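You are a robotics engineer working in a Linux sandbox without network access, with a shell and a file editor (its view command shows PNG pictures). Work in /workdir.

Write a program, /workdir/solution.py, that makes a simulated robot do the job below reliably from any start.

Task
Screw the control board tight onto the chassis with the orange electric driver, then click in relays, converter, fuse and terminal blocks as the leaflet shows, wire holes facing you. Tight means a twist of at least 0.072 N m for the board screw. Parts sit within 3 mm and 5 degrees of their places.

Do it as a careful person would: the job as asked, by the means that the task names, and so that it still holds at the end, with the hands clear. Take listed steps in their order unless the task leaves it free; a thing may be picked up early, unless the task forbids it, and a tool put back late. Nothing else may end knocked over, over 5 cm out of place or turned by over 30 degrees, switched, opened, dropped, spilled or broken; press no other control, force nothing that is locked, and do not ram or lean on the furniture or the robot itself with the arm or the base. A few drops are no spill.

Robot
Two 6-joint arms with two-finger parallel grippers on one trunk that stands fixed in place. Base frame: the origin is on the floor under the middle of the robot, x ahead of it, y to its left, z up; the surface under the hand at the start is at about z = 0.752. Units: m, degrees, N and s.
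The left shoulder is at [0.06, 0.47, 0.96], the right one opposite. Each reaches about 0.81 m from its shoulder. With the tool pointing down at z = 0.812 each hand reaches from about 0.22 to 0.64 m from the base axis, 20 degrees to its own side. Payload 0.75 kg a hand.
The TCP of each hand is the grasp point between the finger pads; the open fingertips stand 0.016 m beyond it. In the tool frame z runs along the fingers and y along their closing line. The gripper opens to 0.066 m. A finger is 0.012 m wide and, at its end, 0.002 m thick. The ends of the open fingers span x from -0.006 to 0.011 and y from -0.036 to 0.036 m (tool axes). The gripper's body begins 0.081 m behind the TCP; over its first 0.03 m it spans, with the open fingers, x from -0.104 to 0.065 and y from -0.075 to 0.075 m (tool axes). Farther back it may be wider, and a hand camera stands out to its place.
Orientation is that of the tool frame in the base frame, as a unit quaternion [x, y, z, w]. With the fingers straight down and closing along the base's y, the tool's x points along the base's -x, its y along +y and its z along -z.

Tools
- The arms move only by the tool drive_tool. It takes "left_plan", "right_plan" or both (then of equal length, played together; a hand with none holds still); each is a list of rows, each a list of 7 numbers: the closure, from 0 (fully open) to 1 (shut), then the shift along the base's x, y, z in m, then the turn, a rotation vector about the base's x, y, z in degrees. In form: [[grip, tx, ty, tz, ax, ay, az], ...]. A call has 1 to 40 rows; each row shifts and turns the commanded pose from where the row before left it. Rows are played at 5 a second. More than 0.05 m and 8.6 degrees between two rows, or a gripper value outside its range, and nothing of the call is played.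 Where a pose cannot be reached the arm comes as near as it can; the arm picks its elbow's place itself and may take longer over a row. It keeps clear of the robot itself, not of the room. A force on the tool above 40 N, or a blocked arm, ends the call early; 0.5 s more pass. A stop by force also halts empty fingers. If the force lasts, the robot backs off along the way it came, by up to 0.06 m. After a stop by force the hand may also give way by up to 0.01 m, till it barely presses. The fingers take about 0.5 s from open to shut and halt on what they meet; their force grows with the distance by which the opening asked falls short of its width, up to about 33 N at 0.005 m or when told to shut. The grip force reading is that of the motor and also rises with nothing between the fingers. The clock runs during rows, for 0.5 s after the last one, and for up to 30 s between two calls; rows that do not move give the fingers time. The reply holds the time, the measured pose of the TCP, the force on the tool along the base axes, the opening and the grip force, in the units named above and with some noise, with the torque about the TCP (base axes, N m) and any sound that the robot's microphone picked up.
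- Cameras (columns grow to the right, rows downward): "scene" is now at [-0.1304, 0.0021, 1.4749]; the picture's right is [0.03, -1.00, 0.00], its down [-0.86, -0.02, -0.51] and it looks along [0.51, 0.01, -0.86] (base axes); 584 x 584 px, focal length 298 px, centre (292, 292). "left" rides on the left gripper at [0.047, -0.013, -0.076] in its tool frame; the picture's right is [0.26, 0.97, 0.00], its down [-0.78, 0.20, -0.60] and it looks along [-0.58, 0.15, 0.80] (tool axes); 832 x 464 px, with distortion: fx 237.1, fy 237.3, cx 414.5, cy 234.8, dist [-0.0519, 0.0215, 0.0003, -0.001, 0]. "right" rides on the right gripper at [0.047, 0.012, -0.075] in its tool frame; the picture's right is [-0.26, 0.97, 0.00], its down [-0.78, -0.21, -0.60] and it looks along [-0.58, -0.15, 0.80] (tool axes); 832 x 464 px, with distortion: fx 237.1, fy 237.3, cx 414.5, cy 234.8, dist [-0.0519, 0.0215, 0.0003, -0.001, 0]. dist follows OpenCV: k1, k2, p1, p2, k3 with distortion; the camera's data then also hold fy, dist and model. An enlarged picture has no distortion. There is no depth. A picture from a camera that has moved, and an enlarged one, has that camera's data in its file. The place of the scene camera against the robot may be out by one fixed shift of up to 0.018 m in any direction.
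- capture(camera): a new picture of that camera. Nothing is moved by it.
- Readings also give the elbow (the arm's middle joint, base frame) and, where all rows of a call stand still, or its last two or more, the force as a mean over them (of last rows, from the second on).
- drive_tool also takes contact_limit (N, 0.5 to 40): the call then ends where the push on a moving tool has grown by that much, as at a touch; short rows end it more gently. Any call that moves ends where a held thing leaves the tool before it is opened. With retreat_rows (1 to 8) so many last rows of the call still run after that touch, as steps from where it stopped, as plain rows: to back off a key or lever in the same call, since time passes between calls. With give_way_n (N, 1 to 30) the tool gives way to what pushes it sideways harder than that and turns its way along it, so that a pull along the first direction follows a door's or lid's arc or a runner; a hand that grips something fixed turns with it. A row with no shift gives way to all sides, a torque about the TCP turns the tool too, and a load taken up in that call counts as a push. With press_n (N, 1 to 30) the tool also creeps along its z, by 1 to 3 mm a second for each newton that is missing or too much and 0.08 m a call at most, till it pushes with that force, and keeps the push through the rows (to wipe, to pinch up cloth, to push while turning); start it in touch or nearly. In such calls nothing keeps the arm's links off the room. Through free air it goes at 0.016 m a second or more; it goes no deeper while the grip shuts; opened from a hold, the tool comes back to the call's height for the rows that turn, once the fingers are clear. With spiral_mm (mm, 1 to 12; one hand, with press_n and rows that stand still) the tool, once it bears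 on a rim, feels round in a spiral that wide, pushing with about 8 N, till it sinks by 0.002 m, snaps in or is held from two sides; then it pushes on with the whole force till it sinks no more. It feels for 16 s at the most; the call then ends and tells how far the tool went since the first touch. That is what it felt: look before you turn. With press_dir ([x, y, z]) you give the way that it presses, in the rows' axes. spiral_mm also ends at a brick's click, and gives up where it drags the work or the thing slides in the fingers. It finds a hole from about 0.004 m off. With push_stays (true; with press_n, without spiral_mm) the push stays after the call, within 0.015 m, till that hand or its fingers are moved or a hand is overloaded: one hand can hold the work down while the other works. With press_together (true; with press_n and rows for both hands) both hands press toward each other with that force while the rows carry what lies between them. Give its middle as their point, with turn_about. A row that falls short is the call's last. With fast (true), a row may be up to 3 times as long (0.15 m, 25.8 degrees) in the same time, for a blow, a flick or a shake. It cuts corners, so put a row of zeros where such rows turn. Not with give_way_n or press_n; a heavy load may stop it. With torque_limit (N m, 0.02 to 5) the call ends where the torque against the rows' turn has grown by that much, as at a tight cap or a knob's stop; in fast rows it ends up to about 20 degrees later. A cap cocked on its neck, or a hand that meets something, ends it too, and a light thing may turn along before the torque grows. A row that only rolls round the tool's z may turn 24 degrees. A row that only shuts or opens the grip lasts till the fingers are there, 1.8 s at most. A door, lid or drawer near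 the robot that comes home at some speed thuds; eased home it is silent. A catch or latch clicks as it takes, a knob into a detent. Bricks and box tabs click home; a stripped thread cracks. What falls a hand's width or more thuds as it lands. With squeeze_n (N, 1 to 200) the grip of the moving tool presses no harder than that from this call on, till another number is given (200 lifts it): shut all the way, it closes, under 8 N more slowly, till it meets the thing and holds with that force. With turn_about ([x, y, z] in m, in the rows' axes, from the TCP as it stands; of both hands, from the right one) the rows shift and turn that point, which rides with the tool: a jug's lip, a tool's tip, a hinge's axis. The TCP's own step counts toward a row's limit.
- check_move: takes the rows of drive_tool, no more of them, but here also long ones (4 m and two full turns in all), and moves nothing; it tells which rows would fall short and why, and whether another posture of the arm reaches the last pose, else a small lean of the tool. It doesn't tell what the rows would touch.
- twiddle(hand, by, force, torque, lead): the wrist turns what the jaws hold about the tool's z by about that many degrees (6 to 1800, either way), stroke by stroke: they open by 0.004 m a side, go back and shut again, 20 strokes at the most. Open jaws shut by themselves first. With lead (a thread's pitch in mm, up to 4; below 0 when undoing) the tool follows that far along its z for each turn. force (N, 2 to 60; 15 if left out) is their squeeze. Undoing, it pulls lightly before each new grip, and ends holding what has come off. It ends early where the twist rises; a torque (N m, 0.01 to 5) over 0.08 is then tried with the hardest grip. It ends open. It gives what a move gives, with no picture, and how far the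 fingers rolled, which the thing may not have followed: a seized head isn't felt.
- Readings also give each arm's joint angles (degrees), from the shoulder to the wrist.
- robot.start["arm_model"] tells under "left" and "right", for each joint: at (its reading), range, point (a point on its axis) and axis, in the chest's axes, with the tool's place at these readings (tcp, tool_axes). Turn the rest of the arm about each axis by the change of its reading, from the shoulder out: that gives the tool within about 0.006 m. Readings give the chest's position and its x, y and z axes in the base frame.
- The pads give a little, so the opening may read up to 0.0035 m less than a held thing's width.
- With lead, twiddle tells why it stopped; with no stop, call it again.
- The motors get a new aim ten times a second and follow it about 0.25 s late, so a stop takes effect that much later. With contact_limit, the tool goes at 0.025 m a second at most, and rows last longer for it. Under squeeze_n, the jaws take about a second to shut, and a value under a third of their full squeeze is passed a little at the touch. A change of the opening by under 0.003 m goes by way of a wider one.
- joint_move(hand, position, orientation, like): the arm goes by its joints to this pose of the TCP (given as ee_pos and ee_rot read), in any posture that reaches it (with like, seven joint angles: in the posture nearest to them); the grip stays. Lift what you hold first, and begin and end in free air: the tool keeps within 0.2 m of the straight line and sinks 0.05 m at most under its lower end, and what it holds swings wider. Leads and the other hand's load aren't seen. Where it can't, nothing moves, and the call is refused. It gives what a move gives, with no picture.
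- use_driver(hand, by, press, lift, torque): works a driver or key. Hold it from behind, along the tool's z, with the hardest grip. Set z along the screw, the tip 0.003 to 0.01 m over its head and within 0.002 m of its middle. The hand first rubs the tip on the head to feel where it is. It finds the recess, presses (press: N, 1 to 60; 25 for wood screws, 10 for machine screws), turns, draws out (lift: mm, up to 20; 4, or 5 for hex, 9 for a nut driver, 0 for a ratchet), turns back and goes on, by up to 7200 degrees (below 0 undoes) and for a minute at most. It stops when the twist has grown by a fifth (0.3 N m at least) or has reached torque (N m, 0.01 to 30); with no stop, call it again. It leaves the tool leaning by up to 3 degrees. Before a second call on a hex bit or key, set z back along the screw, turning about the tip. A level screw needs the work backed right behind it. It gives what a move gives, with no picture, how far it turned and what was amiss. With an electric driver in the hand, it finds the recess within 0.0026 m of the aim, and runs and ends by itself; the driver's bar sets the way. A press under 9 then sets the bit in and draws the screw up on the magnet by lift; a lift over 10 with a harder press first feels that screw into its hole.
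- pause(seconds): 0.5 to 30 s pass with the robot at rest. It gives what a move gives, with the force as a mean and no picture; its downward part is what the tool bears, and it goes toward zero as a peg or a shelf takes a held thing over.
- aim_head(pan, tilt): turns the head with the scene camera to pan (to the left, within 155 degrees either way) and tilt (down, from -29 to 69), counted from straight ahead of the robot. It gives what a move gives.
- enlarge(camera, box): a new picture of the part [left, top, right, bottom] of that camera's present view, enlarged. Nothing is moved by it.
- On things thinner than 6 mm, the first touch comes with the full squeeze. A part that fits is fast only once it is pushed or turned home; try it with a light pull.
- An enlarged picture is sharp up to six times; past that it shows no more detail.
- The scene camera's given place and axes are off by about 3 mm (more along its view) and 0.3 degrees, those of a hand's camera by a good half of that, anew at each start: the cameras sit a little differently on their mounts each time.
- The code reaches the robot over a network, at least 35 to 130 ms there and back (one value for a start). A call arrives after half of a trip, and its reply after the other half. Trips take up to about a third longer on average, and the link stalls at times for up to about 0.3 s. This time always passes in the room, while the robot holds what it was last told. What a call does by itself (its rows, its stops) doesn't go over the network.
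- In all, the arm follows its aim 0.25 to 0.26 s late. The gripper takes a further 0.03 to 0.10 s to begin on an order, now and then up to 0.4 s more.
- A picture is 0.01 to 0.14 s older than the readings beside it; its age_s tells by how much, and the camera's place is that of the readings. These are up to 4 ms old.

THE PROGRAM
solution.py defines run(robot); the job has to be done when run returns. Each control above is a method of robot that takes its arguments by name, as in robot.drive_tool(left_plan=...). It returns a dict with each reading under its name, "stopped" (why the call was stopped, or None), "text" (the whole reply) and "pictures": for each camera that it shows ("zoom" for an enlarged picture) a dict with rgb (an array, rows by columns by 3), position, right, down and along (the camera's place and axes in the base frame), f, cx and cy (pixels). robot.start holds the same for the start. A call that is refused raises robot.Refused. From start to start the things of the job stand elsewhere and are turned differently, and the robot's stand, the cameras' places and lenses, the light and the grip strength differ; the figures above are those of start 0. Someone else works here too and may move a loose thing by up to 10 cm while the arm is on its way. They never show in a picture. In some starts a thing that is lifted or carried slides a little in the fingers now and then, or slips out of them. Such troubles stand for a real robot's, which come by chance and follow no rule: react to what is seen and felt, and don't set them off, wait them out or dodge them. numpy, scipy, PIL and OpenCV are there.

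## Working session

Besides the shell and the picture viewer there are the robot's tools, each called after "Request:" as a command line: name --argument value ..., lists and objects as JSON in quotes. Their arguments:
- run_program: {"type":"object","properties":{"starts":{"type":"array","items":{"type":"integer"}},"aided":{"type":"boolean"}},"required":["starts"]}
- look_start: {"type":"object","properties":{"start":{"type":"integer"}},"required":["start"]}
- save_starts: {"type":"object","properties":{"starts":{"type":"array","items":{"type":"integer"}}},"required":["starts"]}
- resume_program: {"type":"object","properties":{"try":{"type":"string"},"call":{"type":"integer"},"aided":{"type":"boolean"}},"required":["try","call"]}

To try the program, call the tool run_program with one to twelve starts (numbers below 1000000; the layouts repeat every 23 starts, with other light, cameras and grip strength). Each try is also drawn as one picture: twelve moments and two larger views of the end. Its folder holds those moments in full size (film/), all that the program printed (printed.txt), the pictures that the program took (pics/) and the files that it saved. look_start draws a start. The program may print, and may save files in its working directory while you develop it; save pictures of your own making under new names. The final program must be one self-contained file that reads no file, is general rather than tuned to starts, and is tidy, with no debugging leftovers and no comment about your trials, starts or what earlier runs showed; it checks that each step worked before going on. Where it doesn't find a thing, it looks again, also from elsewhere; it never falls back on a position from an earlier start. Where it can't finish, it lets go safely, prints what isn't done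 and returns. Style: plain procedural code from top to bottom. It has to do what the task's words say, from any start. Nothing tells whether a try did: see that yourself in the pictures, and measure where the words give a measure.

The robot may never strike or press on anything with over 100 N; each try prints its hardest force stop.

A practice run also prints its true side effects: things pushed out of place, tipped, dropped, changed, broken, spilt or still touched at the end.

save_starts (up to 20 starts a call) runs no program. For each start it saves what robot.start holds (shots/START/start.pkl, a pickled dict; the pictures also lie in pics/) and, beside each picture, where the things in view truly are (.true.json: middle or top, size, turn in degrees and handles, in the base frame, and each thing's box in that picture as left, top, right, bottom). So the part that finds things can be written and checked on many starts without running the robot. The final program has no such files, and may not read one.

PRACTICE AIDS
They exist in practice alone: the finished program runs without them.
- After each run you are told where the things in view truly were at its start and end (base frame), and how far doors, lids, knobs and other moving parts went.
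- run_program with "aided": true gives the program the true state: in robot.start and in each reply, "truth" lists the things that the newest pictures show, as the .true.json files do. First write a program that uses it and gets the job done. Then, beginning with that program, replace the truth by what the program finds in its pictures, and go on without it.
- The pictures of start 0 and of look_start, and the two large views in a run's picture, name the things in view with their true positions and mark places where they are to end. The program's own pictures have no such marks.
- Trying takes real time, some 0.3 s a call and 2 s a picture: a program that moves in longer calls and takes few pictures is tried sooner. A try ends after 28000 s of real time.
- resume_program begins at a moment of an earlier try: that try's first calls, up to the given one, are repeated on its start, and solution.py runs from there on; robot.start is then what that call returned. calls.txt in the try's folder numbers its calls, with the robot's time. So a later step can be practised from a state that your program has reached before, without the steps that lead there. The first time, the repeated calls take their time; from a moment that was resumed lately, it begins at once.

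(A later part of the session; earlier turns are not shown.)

Request:
run_program --starts '[314,315,316,317,318,319,320,321,322,323,324,325]'

```text
start 314: the program ran to its end; ended at 976 s after 742 calls; force stops 0; side effects: none; picture: runs/056_start314/film.png
truly, at the start (base frame, m): control board middle [0.389, 0.331, 0.775], turned -100.0 degrees; board screw middle [0.359, -0.476, 0.75], turned -147.0 degrees; board screw middle [0.447, -0.268, 0.754], turned 106.0 degrees; board screw middle [0.397, -0.291, 0.75], turned -26.0 degrees; board screw middle [0.543, -0.387, 0.75], turned 71.0 degrees; blue relay middle [0.504, 0.502, 0.757], turned -56.0 degrees; yellow relay middle [0.552, 0.23, 0.761], turned -90.0 degrees; yellow relay middle [0.684, 0.338, 0.757], turned -33.0 degrees; blue relay middle [0.605, 0.385, 0.761], turned -167.0 degrees; white converter middle [0.739, 0.386, 0.749], turned 175.0 degrees; red fuse carrier middle [0.619, 0.008, 0.753], turned -127.0 degrees; grey terminal block middle [0.34, -0.135, 0.751], turned 154.0 degrees; green terminal block middle [0.337, -0.381, 0.751], turned -48.0 degrees; orange terminal block middle [0.401, -0.222, 0.751], turned -94.0 degrees; control chassis middle [0.48, 0.0, 0.765], turned -90.0 degrees; electric cross screwdriver middle [0.624, -0.288, 0.899], turned -90.0 degrees
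truly, at the end (base frame, m): control board middle [0.48, 0.0, 0.785], turned -90.0 degrees; board screw middle [0.417, -0.1, 0.766], turned 155.0 degrees; board screw middle [0.543, -0.1, 0.766], turned 29.0 degrees; board screw middle [0.543, 0.1, 0.766], turned -95.0 degrees; board screw middle [0.417, 0.1, 0.766], turned -46.0 degrees; blue relay middle [0.528, -0.056, 0.792], turned -90.0 degrees; yellow relay middle [0.528, 0.019, 0.792], turned -91.0 degrees; yellow relay middle [0.528, -0.019, 0.792], turned -90.0 degrees; blue relay middle [0.528, 0.056, 0.792], turned -90.0 degrees; white converter middle [0.478, 0.058, 0.784], turned -90.0 degrees; red fuse carrier middle [0.478, -0.055, 0.787], turned -91.0 degrees; grey terminal block middle [0.423, -0.006, 0.786], turned -90.0 degrees; green terminal block middle [0.423, 0.048, 0.786], turned -90.0 degrees; orange terminal block middle [0.423, -0.052, 0.786], turned -91.0 degrees
truly, parts that move: way bar (green end pushed in: it drives in; red: o slides from -5 (shut) to 5 (open) mm: 5 at the start, 5 to 5 on the way, 5 at the end; electric cross screwdriver shaft turns from 0 (shut) to 360 (open) degrees: -0 at the start, -11548.6 to -0 on the way, -11548.6 at the end
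The screw at (-63, -100) is tight: it twists back with 0.26 N m.
The screw at (63, -100) is tight: it twists back with 0.5 N m.
The screw at (-63, 100) is tight: it twists back with 0.28 N m.
The screw at (63, 100) is tight: it twists back with 0.35 N m.
The control unit is put together.

start 315: the program ran to its end; ended at 1114 s after 784 calls; force stops 0; side effects: none; picture: runs/056_start315/film.png
truly, at the start (base frame, m): control board middle [0.389, 0.288, 0.775], turned -81.0 degrees; board screw middle [0.445, -0.286, 0.754], turned -20.0 degrees; board screw middle [0.318, -0.195, 0.75], turned -44.0 degrees; board screw middle [0.304, -0.084, 0.75], turned -172.0 degrees; blue relay middle [0.424, 0.461, 0.757], turned 113.0 degrees; yellow relay middle [0.612, 0.125, 0.757], turned -172.0 degrees; yellow relay middle [0.708, 0.395, 0.757], turned 157.0 degrees; blue relay middle [0.708, 0.255, 0.757], turned 122.0 degrees; white converter middle [0.568, 0.354, 0.753], turned 142.0 degrees; red fuse carrier middle [0.612, -0.037, 0.753], turned 91.0 degrees; grey terminal block middle [0.42, -0.171, 0.751], turned 32.0 degrees; green terminal block middle [0.543, -0.311, 0.751], turned 169.0 degrees; orange terminal block middle [0.317, -0.369, 0.751], turned -138.0 degrees; control chassis middle [0.48, 0.0, 0.765], turned -90.0 degrees; relay tray middle [0.577, 0.31, 0.744], turned -89.0 degrees; electric cross screwdriver middle [0.624, -0.288, 0.899], turned -90.0 degrees
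truly, at the end (base frame, m): control board middle [0.479, 0.0, 0.785], turned -90.0 degrees; board screw middle [0.417, 0.1, 0.766], turned -143.0 degrees; blue relay middle [0.527, 0.056, 0.792], turned -90.0 degrees; yellow relay middle [0.528, 0.019, 0.792], turned -90.0 degrees; yellow relay middle [0.527, -0.019, 0.792], turned -90.0 degrees; blue relay middle [0.527, -0.056, 0.792], turned -90.0 degrees; white converter middle [0.477, 0.058, 0.784], turned -90.0 degrees; red fuse carrier middle [0.477, -0.055, 0.787], turned -91.0 degrees; grey terminal block middle [0.422, -0.007, 0.786], turned -90.0 degrees; green terminal block middle [0.422, 0.047, 0.786], turned -91.0 degrees; orange terminal block middle [0.422, -0.053, 0.786], turned -90.0 degrees
truly, parts that move: way bar (green end pushed in: it drives in; red: o slides from -5 (shut) to 5 (open) mm: 5 at the start, 5 to 5 on the way, 5 at the end; electric cross screwdriver shaft turns from 0 (shut) to 360 (open) degrees: -0 at the start, -16006.3 to -0 on the way, -16006.3 at the end
The screw at (-63, -100) is tight: it twists back with 0.33 N m.
The screw at (63, -100) is tight: it twists back with 0.48 N m.
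The screw at (-63, 100) is tight: it twists back with 0.23 N m.
The screw at (63, 100) is tight: it twists back with 0.22 N m.
While trying to click in the yellow relay at (48.3, -19): the yellow relay isn't where it was seen
The control unit is put together.

start 316: the program ran to its end; ended at 1092 s after 746 calls; force stops 0; side effects: none; picture: runs/056_start316/film.png
truly, at the start (base frame, m): control board middle [0.401, 0.355, 0.775], turned -75.0 degrees; board screw middle [0.356, -0.368, 0.75], turned -115.0 degrees; board screw middle [0.541, -0.235, 0.75], turned 124.0 degrees; blue relay middle [0.631, 0.078, 0.757], turned 20.0 degrees; yellow relay middle [0.601, 0.299, 0.761], turned 173.0 degrees; yellow relay middle [0.459, 0.557, 0.757], turned -83.0 degrees; blue relay middle [0.612, 0.55, 0.757], turned 130.0 degrees; white converter middle [0.58, 0.387, 0.753], turned 98.0 degrees; red fuse carrier middle [0.636, 0.18, 0.753], turned -104.0 degrees; grey terminal block middle [0.633, 0.031, 0.751], turned 113.0 degrees; green terminal block middle [0.548, -0.329, 0.751], turned -142.0 degrees; orange terminal block middle [0.315, -0.309, 0.751], turned 104.0 degrees; control chassis middle [0.48, 0.05, 0.765], turned -90.0 degrees; electric cross screwdriver middle [0.624, -0.237, 0.899], turned -90.0 degrees; terminal tray middle [0.456, -0.278, 0.744], turned -93.0 degrees; way bar (green end pushed in: it drives in; red: o middle [0.619, -0.237, 0.848], slid to 0.005 (shut -0.005, open 0.005)
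truly, at the end (base frame, m): control board middle [0.48, 0.05, 0.785], turned -90.0 degrees; board screw middle [0.417, -0.05, 0.766], turned 147.0 degrees; blue relay middle [0.528, -0.006, 0.792], turned -90.0 degrees; yellow relay middle [0.528, 0.031, 0.792], turned -90.0 degrees; yellow relay middle [0.527, 0.07, 0.792], turned -90.0 degrees; blue relay middle [0.527, 0.107, 0.792], turned -90.0 degrees; white converter middle [0.477, 0.108, 0.784], turned -91.0 degrees; red fuse carrier middle [0.478, -0.005, 0.787], turned -90.0 degrees; grey terminal block middle [0.423, 0.044, 0.786], turned -90.0 degrees; green terminal block middle [0.422, 0.098, 0.786], turned -91.0 degrees; orange terminal block middle [0.423, -0.002, 0.786], turned -90.0 degrees
truly, parts that move: way bar (green end pushed in: it drives in; red: o slides from -5 (shut) to 5 (open) mm: 5 at the start, 5 to 5 on the way, 5 at the end; electric cross screwdriver shaft turns from 0 (shut) to 360 (open) degrees: -0 at the start, -15161.6 to 0.1 on the way, -15161.6 at the end
The screw at (-63, -100) is tight: it twists back with 0.48 N m.
The screw at (63, -100) is tight: it twists back with 0.51 N m.
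The screw at (-63, 100) is tight: it twists back with 0.19 N m.
The screw at (63, 100) is tight: it twists back with 0.27 N m.
The control unit is put together.

start 317: the program ran to its end; ended at 933 s after 684 calls; force stops 0; side effects: none; picture: runs/056_start317/film.png
truly, at the start (base frame, m): control board middle [0.357, 0.31, 0.775], turned -78.0 degrees; board screw middle [0.539, -0.178, 0.75], turned 35.0 degrees; board screw middle [0.48, -0.265, 0.75], turned 180.0 degrees; board screw middle [0.299, -0.399, 0.75], turned -24.0 degrees; blue relay middle [0.273, 0.139, 0.757], turned 0.0 degrees; yellow relay middle [0.566, 0.247, 0.761], turned 24.0 degrees; yellow relay middle [0.594, 0.503, 0.757], turned 14.0 degrees; blue relay middle [0.707, 0.292, 0.757], turned -68.0 degrees; white converter middle [0.582, 0.092, 0.749], turned -163.0 degrees; red fuse carrier middle [0.609, -0.008, 0.753], turned -74.0 degrees; grey terminal block middle [0.498, -0.33, 0.751], turned -60.0 degrees; green terminal block middle [0.573, -0.104, 0.751], turned 68.0 degrees; orange terminal block middle [0.503, -0.409, 0.751], turned 66.0 degrees; relay tray middle [0.542, 0.306, 0.744], turned -94.0 degrees; control chassis middle [0.43, 0.0, 0.765], turned -90.0 degrees; electric cross screwdriver middle [0.574, -0.288, 0.899], turned -90.0 degrees
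truly, at the end (base frame, m): control board middle [0.43, 0.0, 0.785], turned -90.0 degrees; board screw middle [0.367, 0.1, 0.766], turned -24.0 degrees; board screw middle [0.367, -0.1, 0.766], turned -69.0 degrees; blue relay middle [0.478, 0.056, 0.792], turned -90.0 degrees; yellow relay middle [0.478, -0.019, 0.792], turned -90.0 degrees; yellow relay middle [0.478, 0.019, 0.792], turned -90.0 degrees; blue relay middle [0.478, -0.056, 0.792], turned -90.0 degrees; white converter middle [0.428, 0.058, 0.784], turned -90.0 degrees; red fuse carrier middle [0.428, -0.055, 0.788], turned -90.0 degrees; grey terminal block middle [0.373, -0.006, 0.786], turned -91.0 degrees; green terminal block middle [0.373, 0.048, 0.786], turned -90.0 degrees; orange terminal block middle [0.373, -0.052, 0.786], turned -89.0 degrees
truly, parts that move: way bar (green end pushed in: it drives in; red: o slides from -5 (shut) to 5 (open) mm: 5 at the start, 5 to 5 on the way, 5 at the end; electric cross screwdriver shaft turns from 0 (shut) to 360 (open) degrees: -0 at the start, -17895 to -0 on the way, -17895 at the end
The screw at (-63, -100) is tight: it twists back with 0.44 N m.
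The screw at (63, -100) is tight: it twists back with 0.45 N m.
The screw at (-63, 100) is tight: it twists back with 0.3 N m.
The screw at (63, 100) is tight: it twists back with 0.21 N m.
The control unit is put together.

start 318: the program ran to its end; ended at 1146 s after 910 calls; force stops 0; side effects: none; picture: runs/056_start318/film.png
truly, at the start (base frame, m): control board middle [0.413, 0.45, 0.775], turned -87.0 degrees; board screw middle [0.354, -0.049, 0.75], turned -52.0 degrees; board screw middle [0.355, -0.016, 0.75], turned -103.0 degrees; board screw middle [0.421, -0.109, 0.75], turned 180.0 degrees; board screw middle [0.571, -0.068, 0.75], turned 171.0 degrees; blue relay middle [0.523, 0.645, 0.757], turned -32.0 degrees; yellow relay middle [0.736, 0.394, 0.757], turned -145.0 degrees; yellow relay middle [0.605, 0.417, 0.761], turned -121.0 degrees; blue relay middle [0.559, 0.511, 0.761], turned -47.0 degrees; white converter middle [0.642, 0.196, 0.749], turned 131.0 degrees; red fuse carrier middle [0.339, 0.17, 0.753], turned -140.0 degrees; grey terminal block middle [0.358, -0.276, 0.751], turned -72.0 degrees; green terminal block middle [0.48, -0.387, 0.751], turned 179.0 degrees; orange terminal block middle [0.546, -0.337, 0.751], turned 41.0 degrees; control chassis middle [0.48, 0.1, 0.765], turned -90.0 degrees; electric cross screwdriver middle [0.624, -0.187, 0.899], turned -90.0 degrees
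truly, at the end (base frame, m): control board middle [0.48, 0.101, 0.785], turned -90.0 degrees; board screw middle [0.417, 0.201, 0.766], turned -82.0 degrees; board screw middle [0.543, 0.201, 0.766], turned 125.0 degrees; board screw middle [0.543, 0.001, 0.766], turned 74.0 degrees; board screw middle [0.417, 0.001, 0.766], turned 68.0 degrees; blue relay middle [0.528, 0.157, 0.792], turned -90.0 degrees; yellow relay middle [0.528, 0.082, 0.792], turned -89.0 degrees; yellow relay middle [0.528, 0.12, 0.792], turned -90.0 degrees; blue relay middle [0.528, 0.045, 0.792], turned -91.0 degrees; white converter middle [0.478, 0.159, 0.784], turned -90.0 degrees; red fuse carrier middle [0.478, 0.046, 0.788], turned -90.0 degrees; grey terminal block middle [0.423, 0.095, 0.786], turned -90.0 degrees; green terminal block middle [0.423, 0.149, 0.786], turned -90.0 degrees; orange terminal block middle [0.423, 0.049, 0.786], turned -90.0 degrees; board rest middle [0.413, 0.45, 0.75], turned -87.0 degrees
truly, parts that move: way bar (green end pushed in: it drives in; red: o slides from -5 (shut) to 5 (open) mm: 5 at the start, 5 to 5 on the way, 5 at the end; electric cross screwdriver shaft turns from 0 (shut) to 360 (open) degrees: -0 at the start, -0 to -0 on the way, -0 at the end
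While trying to set a screw at (-63, 100): the screw doesn't go down its hole
The screw at (-63, -100) is tight: it twists back with 0.42 N m.
The screw at (63, -100) is tight: it twists back with 0.65 N m.
The screw at (-63, 100) is tight: it twists back with 0.27 N m.
The screw at (63, 100) is tight: it twists back with 0.45 N m.
The control unit is put together.

start 319: the program ran to its end; ended at 929 s after 667 calls; force stops 0; side effects: none; picture: runs/056_start319/film.png
truly, at the start (base frame, m): control board middle [0.421, 0.313, 0.775], turned -91.0 degrees; board screw middle [0.395, -0.387, 0.75], turned 137.0 degrees; board screw middle [0.298, -0.28, 0.75], turned 43.0 degrees; board screw middle [0.527, -0.282, 0.75], turned 41.0 degrees; blue relay middle [0.604, 0.402, 0.761], turned 92.0 degrees; yellow relay middle [0.614, 0.22, 0.761], turned -138.0 degrees; yellow relay middle [0.597, 0.534, 0.757], turned 5.0 degrees; blue relay middle [0.754, 0.329, 0.757], turned 103.0 degrees; white converter middle [0.681, 0.448, 0.749], turned 61.0 degrees; red fuse carrier middle [0.574, 0.173, 0.753], turned -43.0 degrees; grey terminal block middle [0.351, -0.116, 0.751], turned -123.0 degrees; green terminal block middle [0.396, -0.313, 0.751], turned 176.0 degrees; orange terminal block middle [0.364, -0.163, 0.751], turned 155.0 degrees; control chassis middle [0.48, 0.0, 0.765], turned -90.0 degrees; relay tray middle [0.585, 0.32, 0.744], turned -90.0 degrees; electric cross screwdriver middle [0.624, -0.288, 0.899], turned -90.0 degrees
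truly, at the end (base frame, m): control board middle [0.48, 0.0, 0.785], turned -90.0 degrees; board screw middle [0.417, -0.1, 0.766], turned -45.0 degrees; board screw middle [0.543, -0.1, 0.766], turned -105.0 degrees; blue relay middle [0.528, 0.056, 0.792], turned -90.0 degrees; yellow relay middle [0.528, 0.019, 0.792], turned -90.0 degrees; yellow relay middle [0.528, -0.019, 0.792], turned -90.0 degrees; blue relay middle [0.528, -0.056, 0.792], turned -90.0 degrees; white converter middle [0.478, 0.058, 0.784], turned -90.0 degrees; red fuse carrier middle [0.478, -0.055, 0.787], turned -90.0 degrees; grey terminal block middle [0.423, -0.006, 0.786], turned -90.0 degrees; green terminal block middle [0.423, 0.048, 0.786], turned -90.0 degrees; orange terminal block middle [0.423, -0.052, 0.786], turned -90.0 degrees
truly, parts that move: way bar (green end pushed in: it drives in; red: o slides from -5 (shut) to 5 (open) mm: 5 at the start, 5 to 5 on the way, 5 at the end; electric cross screwdriver shaft turns from 0 (shut) to 360 (open) degrees: -0 at the start, -13847.7 to -0 on the way, -13847.7 at the end
The screw at (-63, -100) is tight: it twists back with 0.3 N m.
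The screw at (63, -100) is tight: it twists back with 0.24 N m.
The screw at (-63, 100) is tight: it twists back with 0.36 N m.
The screw at (63, 100) is tight: it twists back with 0.29 N m.
The control unit is put together.

start 320: the program ran to its end; ended at 926 s after 686 calls; force stops 0; side effects: none; picture: runs/056_start320/film.png
truly, at the start (base frame, m): control board middle [0.347, 0.181, 0.775], turned -92.0 degrees; board screw middle [0.556, -0.222, 0.75], turned 173.0 degrees; board screw middle [0.287, -0.614, 0.75], turned -37.0 degrees; board screw middle [0.29, -0.283, 0.75], turned -136.0 degrees; board screw middle [0.483, -0.327, 0.75], turned -36.0 degrees; blue relay middle [0.56, -0.045, 0.757], turned 179.0 degrees; yellow relay middle [0.616, -0.146, 0.757], turned -172.0 degrees; yellow relay middle [0.588, 0.307, 0.757], turned -172.0 degrees; blue relay middle [0.633, 0.08, 0.757], turned 7.0 degrees; white converter middle [0.499, 0.2, 0.753], turned -34.0 degrees; red fuse carrier middle [0.292, -0.017, 0.753], turned 6.0 degrees; grey terminal block middle [0.274, -0.511, 0.751], turned -12.0 degrees; green terminal block middle [0.61, -0.248, 0.751], turned -33.0 degrees; orange terminal block middle [0.341, -0.538, 0.751], turned 129.0 degrees; relay tray middle [0.513, 0.142, 0.744], turned -94.0 degrees; control chassis middle [0.43, -0.15, 0.765], turned -90.0 degrees
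truly, at the end (base frame, m): control board middle [0.43, -0.15, 0.785], turned -90.0 degrees; board screw middle [0.493, -0.25, 0.766], turned -104.0 degrees; blue relay middle [0.477, -0.094, 0.792], turned -90.0 degrees; yellow relay middle [0.477, -0.131, 0.793], turned -90.0 degrees; yellow relay middle [0.478, -0.169, 0.792], turned -90.0 degrees; blue relay middle [0.478, -0.206, 0.792], turned -90.0 degrees; white converter middle [0.427, -0.092, 0.784], turned -90.0 degrees; red fuse carrier middle [0.428, -0.205, 0.787], turned -90.0 degrees; grey terminal block middle [0.373, -0.156, 0.786], turned -90.0 degrees; green terminal block middle [0.372, -0.102, 0.786], turned -90.0 degrees; orange terminal block middle [0.373, -0.202, 0.786], turned -90.0 degrees; cross screwdriver middle [0.575, -0.524, 0.841], turned -90.0 degrees; electric cross screwdriver middle [0.572, -0.438, 0.899], turned -92.0 degrees; terminal tray middle [0.415, -0.47, 0.744], turned -90.0 degrees; way bar (green end pushed in: it drives in; red: o middle [0.569, -0.438, 0.848], slid to 0.005 (shut -0.005, open 0.005)
truly, parts that move: way bar (green end pushed in: it drives in; red: o slides from -5 (shut) to 5 (open) mm: 5 at the start, 5 to 5 on the way, 5 at the end; electric cross screwdriver shaft turns from 0 (shut) to 360 (open) degrees: -0 at the start, -12933.1 to -0 on the way, -12933.1 at the end
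The screw at (-63, -100) is tight: it twists back with 0.4 N m.
The screw at (63, -100) is tight: it twists back with 0.44 N m.
The screw at (-63, 100) is tight: it twists back with 0.22 N m.
The screw at (63, 100) is tight: it twists back with 0.43 N m.
While trying to click in the yellow relay at (48.3, -19): the yellow relay isn't where it was seen
While trying to click in the blue relay at (48.3, -56.3): the blue relay doesn't sit well in the hand
The control unit is put together.

start 321: the program ran to its end; ended at 996 s after 732 calls; force stops 0; side effects: none; picture: runs/056_start321/film.png
truly, at the start (base frame, m): control board middle [0.418, 0.306, 0.775], turned -93.0 degrees; board screw middle [0.308, -0.248, 0.75], turned -52.0 degrees; board screw middle [0.444, -0.372, 0.754], turned 179.0 degrees; board screw middle [0.482, -0.173, 0.75], turned -24.0 degrees; blue relay middle [0.327, 0.136, 0.757], turned 115.0 degrees; yellow relay middle [0.609, 0.337, 0.761], turned 84.0 degrees; yellow relay middle [0.604, 0.405, 0.761], turned -68.0 degrees; blue relay middle [0.746, 0.247, 0.757], turned -146.0 degrees; white converter middle [0.705, 0.385, 0.749], turned 56.0 degrees; red fuse carrier middle [0.323, -0.008, 0.753], turned 6.0 degrees; grey terminal block middle [0.338, -0.385, 0.751], turned -14.0 degrees; green terminal block middle [0.631, -0.163, 0.751], turned 154.0 degrees; orange terminal block middle [0.475, -0.394, 0.755], turned 4.0 degrees; control chassis middle [0.48, 0.0, 0.765], turned -90.0 degrees; relay tray middle [0.587, 0.308, 0.744], turned -89.0 degrees; electric cross screwdriver middle [0.624, -0.287, 0.899], turned -90.0 degrees
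truly, at the end (base frame, m): control board middle [0.48, 0.0, 0.785], turned -90.0 degrees; board screw middle [0.417, -0.1, 0.766], turned -104.0 degrees; board screw middle [0.543, 0.1, 0.766], turned -75.0 degrees; blue relay middle [0.528, 0.056, 0.792], turned -90.0 degrees; yellow relay middle [0.528, -0.019, 0.792], turned -90.0 degrees; yellow relay middle [0.528, 0.019, 0.792], turned -89.0 degrees; blue relay middle [0.528, -0.056, 0.792], turned -90.0 degrees; white converter middle [0.478, 0.058, 0.784], turned -90.0 degrees; red fuse carrier middle [0.478, -0.055, 0.787], turned -89.0 degrees; grey terminal block middle [0.423, -0.006, 0.786], turned -90.0 degrees; green terminal block middle [0.423, 0.048, 0.786], turned -90.0 degrees; orange terminal block middle [0.423, -0.052, 0.786], turned -90.0 degrees
truly, parts that move: way bar (green end pushed in: it drives in; red: o slides from -5 (shut) to 5 (open) mm: 5 at the start, 5 to 5 on the way, 5 at the end; electric cross screwdriver shaft turns from 0 (shut) to 360 (open) degrees: -0 at the start, -12245.6 to -0 on the way, -12245.6 at the end
The screw at (-63, -100) is tight: it twists back with 0.28 N m.
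The screw at (63, -100) is tight: it twists back with 0.43 N m.
The screw at (-63, 100) is tight: it twists back with 0.28 N m.
The screw at (63, 100) is tight: it twists back with 0.51 N m.
While trying to click in the yellow relay at (48.3, -19): the yellow relay isn't where it was seen
The control unit is put together.

start 322: the program ran to its end; ended at 862 s after 615 calls; force stops 0; side effects: none; picture: runs/056_start322/film.png
truly, at the start (base frame, m): control board middle [0.374, 0.239, 0.775], turned -86.0 degrees; board screw middle [0.487, -0.31, 0.75], turned 18.0 degrees; board screw middle [0.313, -0.168, 0.75], turned 0.0 degrees; board screw middle [0.329, -0.235, 0.75], turned 98.0 degrees; blue relay middle [0.425, 0.432, 0.757], turned 49.0 degrees; yellow relay middle [0.587, 0.328, 0.761], turned -63.0 degrees; yellow relay middle [0.498, 0.502, 0.757], turned -95.0 degrees; blue relay middle [0.273, -0.005, 0.757], turned 63.0 degrees; white converter middle [0.594, 0.109, 0.749], turned 131.0 degrees; red fuse carrier middle [0.702, 0.248, 0.753], turned -32.0 degrees; grey terminal block middle [0.561, -0.081, 0.751], turned -171.0 degrees; green terminal block middle [0.376, -0.221, 0.751], turned 4.0 degrees; orange terminal block middle [0.589, -0.192, 0.751], turned -65.0 degrees; relay tray middle [0.55, 0.295, 0.744], turned -89.0 degrees; control chassis middle [0.43, -0.05, 0.765], turned -90.0 degrees; electric cross screwdriver middle [0.574, -0.337, 0.899], turned -90.0 degrees
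truly, at the end (base frame, m): control board middle [0.43, -0.05, 0.785], turned -90.0 degrees; board screw middle [0.367, 0.05, 0.766], turned -68.0 degrees; board screw middle [0.367, -0.15, 0.766], turned -49.0 degrees; blue relay middle [0.478, 0.006, 0.792], turned -90.0 degrees; yellow relay middle [0.478, -0.069, 0.792], turned -90.0 degrees; yellow relay middle [0.478, -0.031, 0.792], turned -90.0 degrees; blue relay middle [0.478, -0.106, 0.792], turned -90.0 degrees; white converter middle [0.428, 0.008, 0.784], turned -90.0 degrees; red fuse carrier middle [0.428, -0.105, 0.788], turned -90.0 degrees; grey terminal block middle [0.373, -0.056, 0.786], turned -90.0 degrees; green terminal block middle [0.373, -0.002, 0.786], turned -90.0 degrees; orange terminal block middle [0.373, -0.102, 0.786], turned -90.0 degrees; cross screwdriver middle [0.575, -0.424, 0.841], turned -90.0 degrees
truly, parts that move: way bar (green end pushed in: it drives in; red: o slides from -5 (shut) to 5 (open) mm: 5 at the start, 5 to 5 on the way, 5 at the end; electric cross screwdriver shaft turns from 0 (shut) to 360 (open) degrees: -0 at the start, -12031.5 to -0 on the way, -12031.3 at the end
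The screw at (-63, -100) is tight: it twists back with 0.3 N m.
The screw at (63, -100) is tight: it twists back with 0.19 N m.
The screw at (-63, 100) is tight: it twists back with 0.46 N m.
The screw at (63, 100) is tight: it twists back with 0.21 N m.
The control unit is put together.

start 323: the program ran to its end; ended at 1060 s after 757 calls; force stops 0; side effects: none; picture: runs/056_start323/film.png
truly, at the start (base frame, m): control board middle [0.448, 0.295, 0.775], turned -102.0 degrees; board screw middle [0.377, -0.092, 0.75], turned 133.0 degrees; board screw middle [0.458, -0.408, 0.75], turned 139.0 degrees; board screw middle [0.368, 0.062, 0.75], turned 137.0 degrees; board screw middle [0.44, -0.443, 0.75], turned 134.0 degrees; blue relay middle [0.688, 0.117, 0.757], turned 98.0 degrees; yellow relay middle [0.398, 0.012, 0.757], turned -17.0 degrees; yellow relay middle [0.75, 0.306, 0.757], turned -28.0 degrees; blue relay middle [0.614, 0.486, 0.757], turned 141.0 degrees; white converter middle [0.626, 0.346, 0.753], turned 25.0 degrees; red fuse carrier middle [0.535, 0.497, 0.753], turned 112.0 degrees; grey terminal block middle [0.45, -0.238, 0.751], turned -22.0 degrees; green terminal block middle [0.507, -0.213, 0.755], turned -118.0 degrees; orange terminal block middle [0.366, -0.14, 0.751], turned 171.0 degrees; relay tray middle [0.635, 0.32, 0.744], turned -90.0 degrees; control chassis middle [0.53, 0.0, 0.765], turned -90.0 degrees
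truly, at the end (base frame, m): control board middle [0.531, 0.0, 0.785], turned -90.0 degrees; blue relay middle [0.578, -0.056, 0.792], turned -90.0 degrees; yellow relay middle [0.579, 0.019, 0.792], turned -91.0 degrees; yellow relay middle [0.578, -0.019, 0.792], turned -89.0 degrees; blue relay middle [0.578, 0.056, 0.792], turned -91.0 degrees; white converter middle [0.529, 0.058, 0.784], turned -91.0 degrees; red fuse carrier middle [0.529, -0.055, 0.787], turned -91.0 degrees; grey terminal block middle [0.474, -0.006, 0.786], turned -90.0 degrees; green terminal block middle [0.474, 0.048, 0.786], turned -90.0 degrees; orange terminal block middle [0.474, -0.052, 0.786], turned -90.0 degrees
truly, parts that move: way bar (green end pushed in: it drives in; red: o slides from -5 (shut) to 5 (open) mm: 5 at the start, 5 to 5 on the way, 5 at the end; electric cross screwdriver shaft turns from 0 (shut) to 360 (open) degrees: -13583.4 at the start, -13583.4 to -13583.4 on the way, -13583.4 at the end
The screw at (-63, -100) is tight: it twists back with 0.21 N m.
The screw at (63, -100) is tight: it twists back with 0.3 N m.
The screw at (-63, 100) is tight: it twists back with 0.44 N m.
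The screw at (63, 100) is tight: it twists back with 0.25 N m.
The control unit is put together.

start 324: the program ran to its end; ended at 1008 s after 731 calls; force stops 0; side effects: none; picture: runs/056_start324/film.png
truly, at the start (base frame, m): control board middle [0.351, 0.364, 0.775], turned -96.0 degrees; board screw middle [0.389, -0.276, 0.747], turned 98.0 degrees; board screw middle [0.262, -0.013, 0.75], turned 18.0 degrees; board screw middle [0.49, -0.229, 0.75], turned -129.0 degrees; board screw middle [0.574, -0.071, 0.75], turned -171.0 degrees; blue relay middle [0.57, 0.473, 0.761], turned 161.0 degrees; yellow relay middle [0.51, 0.415, 0.761], turned 158.0 degrees; yellow relay middle [0.566, 0.252, 0.757], turned 103.0 degrees; blue relay middle [0.597, -0.001, 0.757], turned -41.0 degrees; white converter middle [0.425, 0.638, 0.749], turned -74.0 degrees; red fuse carrier middle [0.605, 0.174, 0.753], turned 163.0 degrees; grey terminal block middle [0.302, -0.048, 0.751], turned 101.0 degrees; green terminal block middle [0.296, -0.378, 0.751], turned 133.0 degrees; orange terminal block middle [0.359, -0.106, 0.751], turned -35.0 degrees; electric cross screwdriver middle [0.574, -0.188, 0.899], turned -90.0 degrees; control chassis middle [0.43, 0.1, 0.765], turned -90.0 degrees
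truly, at the end (base frame, m): control board middle [0.429, 0.1, 0.785], turned -90.0 degrees; board screw middle [0.367, 0.2, 0.766], turned -170.0 degrees; board screw middle [0.493, 0.0, 0.766], turned 153.0 degrees; blue relay middle [0.477, 0.156, 0.792], turned -90.0 degrees; yellow relay middle [0.477, 0.119, 0.792], turned -89.0 degrees; yellow relay middle [0.477, 0.081, 0.792], turned -90.0 degrees; blue relay middle [0.477, 0.044, 0.792], turned -90.0 degrees; white converter middle [0.427, 0.158, 0.784], turned -90.0 degrees; red fuse carrier middle [0.427, 0.045, 0.787], turned -90.0 degrees; grey terminal block middle [0.372, 0.094, 0.786], turned -90.0 degrees; green terminal block middle [0.372, 0.148, 0.786], turned -90.0 degrees; orange terminal block middle [0.372, 0.048, 0.786], turned -91.0 degrees; board rest middle [0.351, 0.364, 0.75], turned -96.0 degrees
truly, parts that move: way bar (green end pushed in: it drives in; red: o slides from -5 (shut) to 5 (open) mm: 5 at the start, 5 to 5 on the way, 5 at the end; electric cross screwdriver shaft turns from 0 (shut) to 360 (open) degrees: -0 at the start, -13220.7 to -0 on the way, -13220.7 at the end
The screw at (-63, -100) is tight: it twists back with 0.41 N m.
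The screw at (63, -100) is tight: it twists back with 0.3 N m.
The screw at (-63, 100) is tight: it twists back with 0.19 N m.
The screw at (63, 100) is tight: it twists back with 0.19 N m.
While trying to click in the green terminal block at (-57, 48): the green terminal block isn't where it was seen
The control unit is put together.

start 325: the program ran to its end; ended at 915 s after 661 calls; force stops 0; side effects: none; picture: runs/056_start325/film.png
truly, at the start (base frame, m): control board middle [0.393, 0.322, 0.775], turned -92.0 degrees; board screw middle [0.29, 0.099, 0.75], turned -83.0 degrees; board screw middle [0.395, -0.486, 0.75], turned -31.0 degrees; board screw middle [0.304, -0.357, 0.75], turned -3.0 degrees; board screw middle [0.391, -0.434, 0.75], turned -54.0 degrees; blue relay middle [0.604, 0.318, 0.761], turned 101.0 degrees; yellow relay middle [0.626, 0.09, 0.757], turned -141.0 degrees; yellow relay middle [0.457, 0.462, 0.757], turned 89.0 degrees; blue relay middle [0.549, 0.365, 0.761], turned 28.0 degrees; white converter middle [0.698, 0.191, 0.749], turned 34.0 degrees; red fuse carrier middle [0.592, 0.515, 0.753], turned -117.0 degrees; grey terminal block middle [0.328, -0.05, 0.751], turned 106.0 degrees; green terminal block middle [0.548, -0.383, 0.751], turned -69.0 degrees; orange terminal block middle [0.508, -0.179, 0.751], turned -85.0 degrees; control chassis middle [0.48, 0.0, 0.765], turned -90.0 degrees; electric cross screwdriver middle [0.624, -0.288, 0.899], turned -90.0 degrees
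truly, at the end (base frame, m): control board middle [0.479, 0.0, 0.785], turned -90.0 degrees; board screw middle [0.543, 0.1, 0.766], turned -131.0 degrees; board screw middle [0.417, -0.1, 0.766], turned -67.0 degrees; board screw middle [0.543, -0.1, 0.766], turned -63.0 degrees; blue relay middle [0.527, -0.056, 0.792], turned -90.0 degrees; yellow relay middle [0.527, -0.018, 0.793], turned -90.0 degrees; yellow relay middle [0.527, 0.019, 0.792], turned -90.0 degrees; blue relay middle [0.527, 0.056, 0.792], turned -90.0 degrees; white converter middle [0.477, 0.058, 0.784], turned -90.0 degrees; red fuse carrier middle [0.477, -0.055, 0.788], turned -90.0 degrees; grey terminal block middle [0.422, -0.006, 0.786], turned -90.0 degrees; green terminal block middle [0.422, 0.048, 0.786], turned -91.0 degrees; orange terminal block middle [0.422, -0.052, 0.786], turned -90.0 degrees
truly, parts that move: way bar (green end pushed in: it drives in; red: o slides from -5 (shut) to 5 (open) mm: 5 at the start, 5 to 5 on the way, 5 at the end; electric cross screwdriver shaft turns from 0 (shut) to 360 (open) degrees: -0 at the start, -11814.8 to -0 on the way, -11814.8 at the end
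The screw at (-63, -100) is tight: it twists back with 0.2 N m.
The screw at (63, -100) is tight: it twists back with 0.2 N m.
The screw at (-63, 100) is tight: it twists back with 0.41 N m.
The screw at (63, 100) is tight: it twists back with 0.42 N m.
The control unit is put together.
```

```bash
cd /workdir && cp solution.py dev/good_056.py && python3 dev/ends.py 056; cat runs/056_start3*/printed.txt | grep -v "is tight\|put together" ; grep -il "stop\|thud\|left the" runs/056_start3*/calls.txt; cat dev/ends.py
```

```text
While trying to click in the yellow relay at (48.3, -19): the yellow relay isn't where it was seen
While trying to set a screw at (-63, 100): the screw doesn't go down its hole
While trying to click in the yellow relay at (48.3, -19): the yellow relay isn't where it was seen
While trying to click in the blue relay at (48.3, -56.3): the blue relay doesn't sit well in the hand
While trying to click in the yellow relay at (48.3, -19): the yellow relay isn't where it was seen
While trying to click in the green terminal block at (-57, 48): the green terminal block isn't where it was seen
import cv2,glob,numpy as np,json,os,sys
ims=[]
for d in sorted(glob.glob('runs/%s_start*'%sys.argv[1])):
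    fs=sorted(glob.glob(d+'/pics/*.png'),key=lambda f:int(os.path.basename(f).split('_')[0]))
    for f in fs[::-1]:
        j=json.load(open(f[:-4]+'.json'))
        if j['position'][2]>1.3:
            im=cv2.imread(f);im=cv2.resize(im[:int(im.shape[0]*.7)],(480,336),interpolation=cv2.INTER_AREA);cv2.putText(im,d[-3:],(5,20),0,.7,(0,255,255),2);ims.append(im);break
while len(ims)%4: ims.append(ims[0]*0)
cv2.imwrite('view/a.jpg',np.vstack([np.hstack(ims[i:i+4]) for i in range(0,len(ims),4)]))
```

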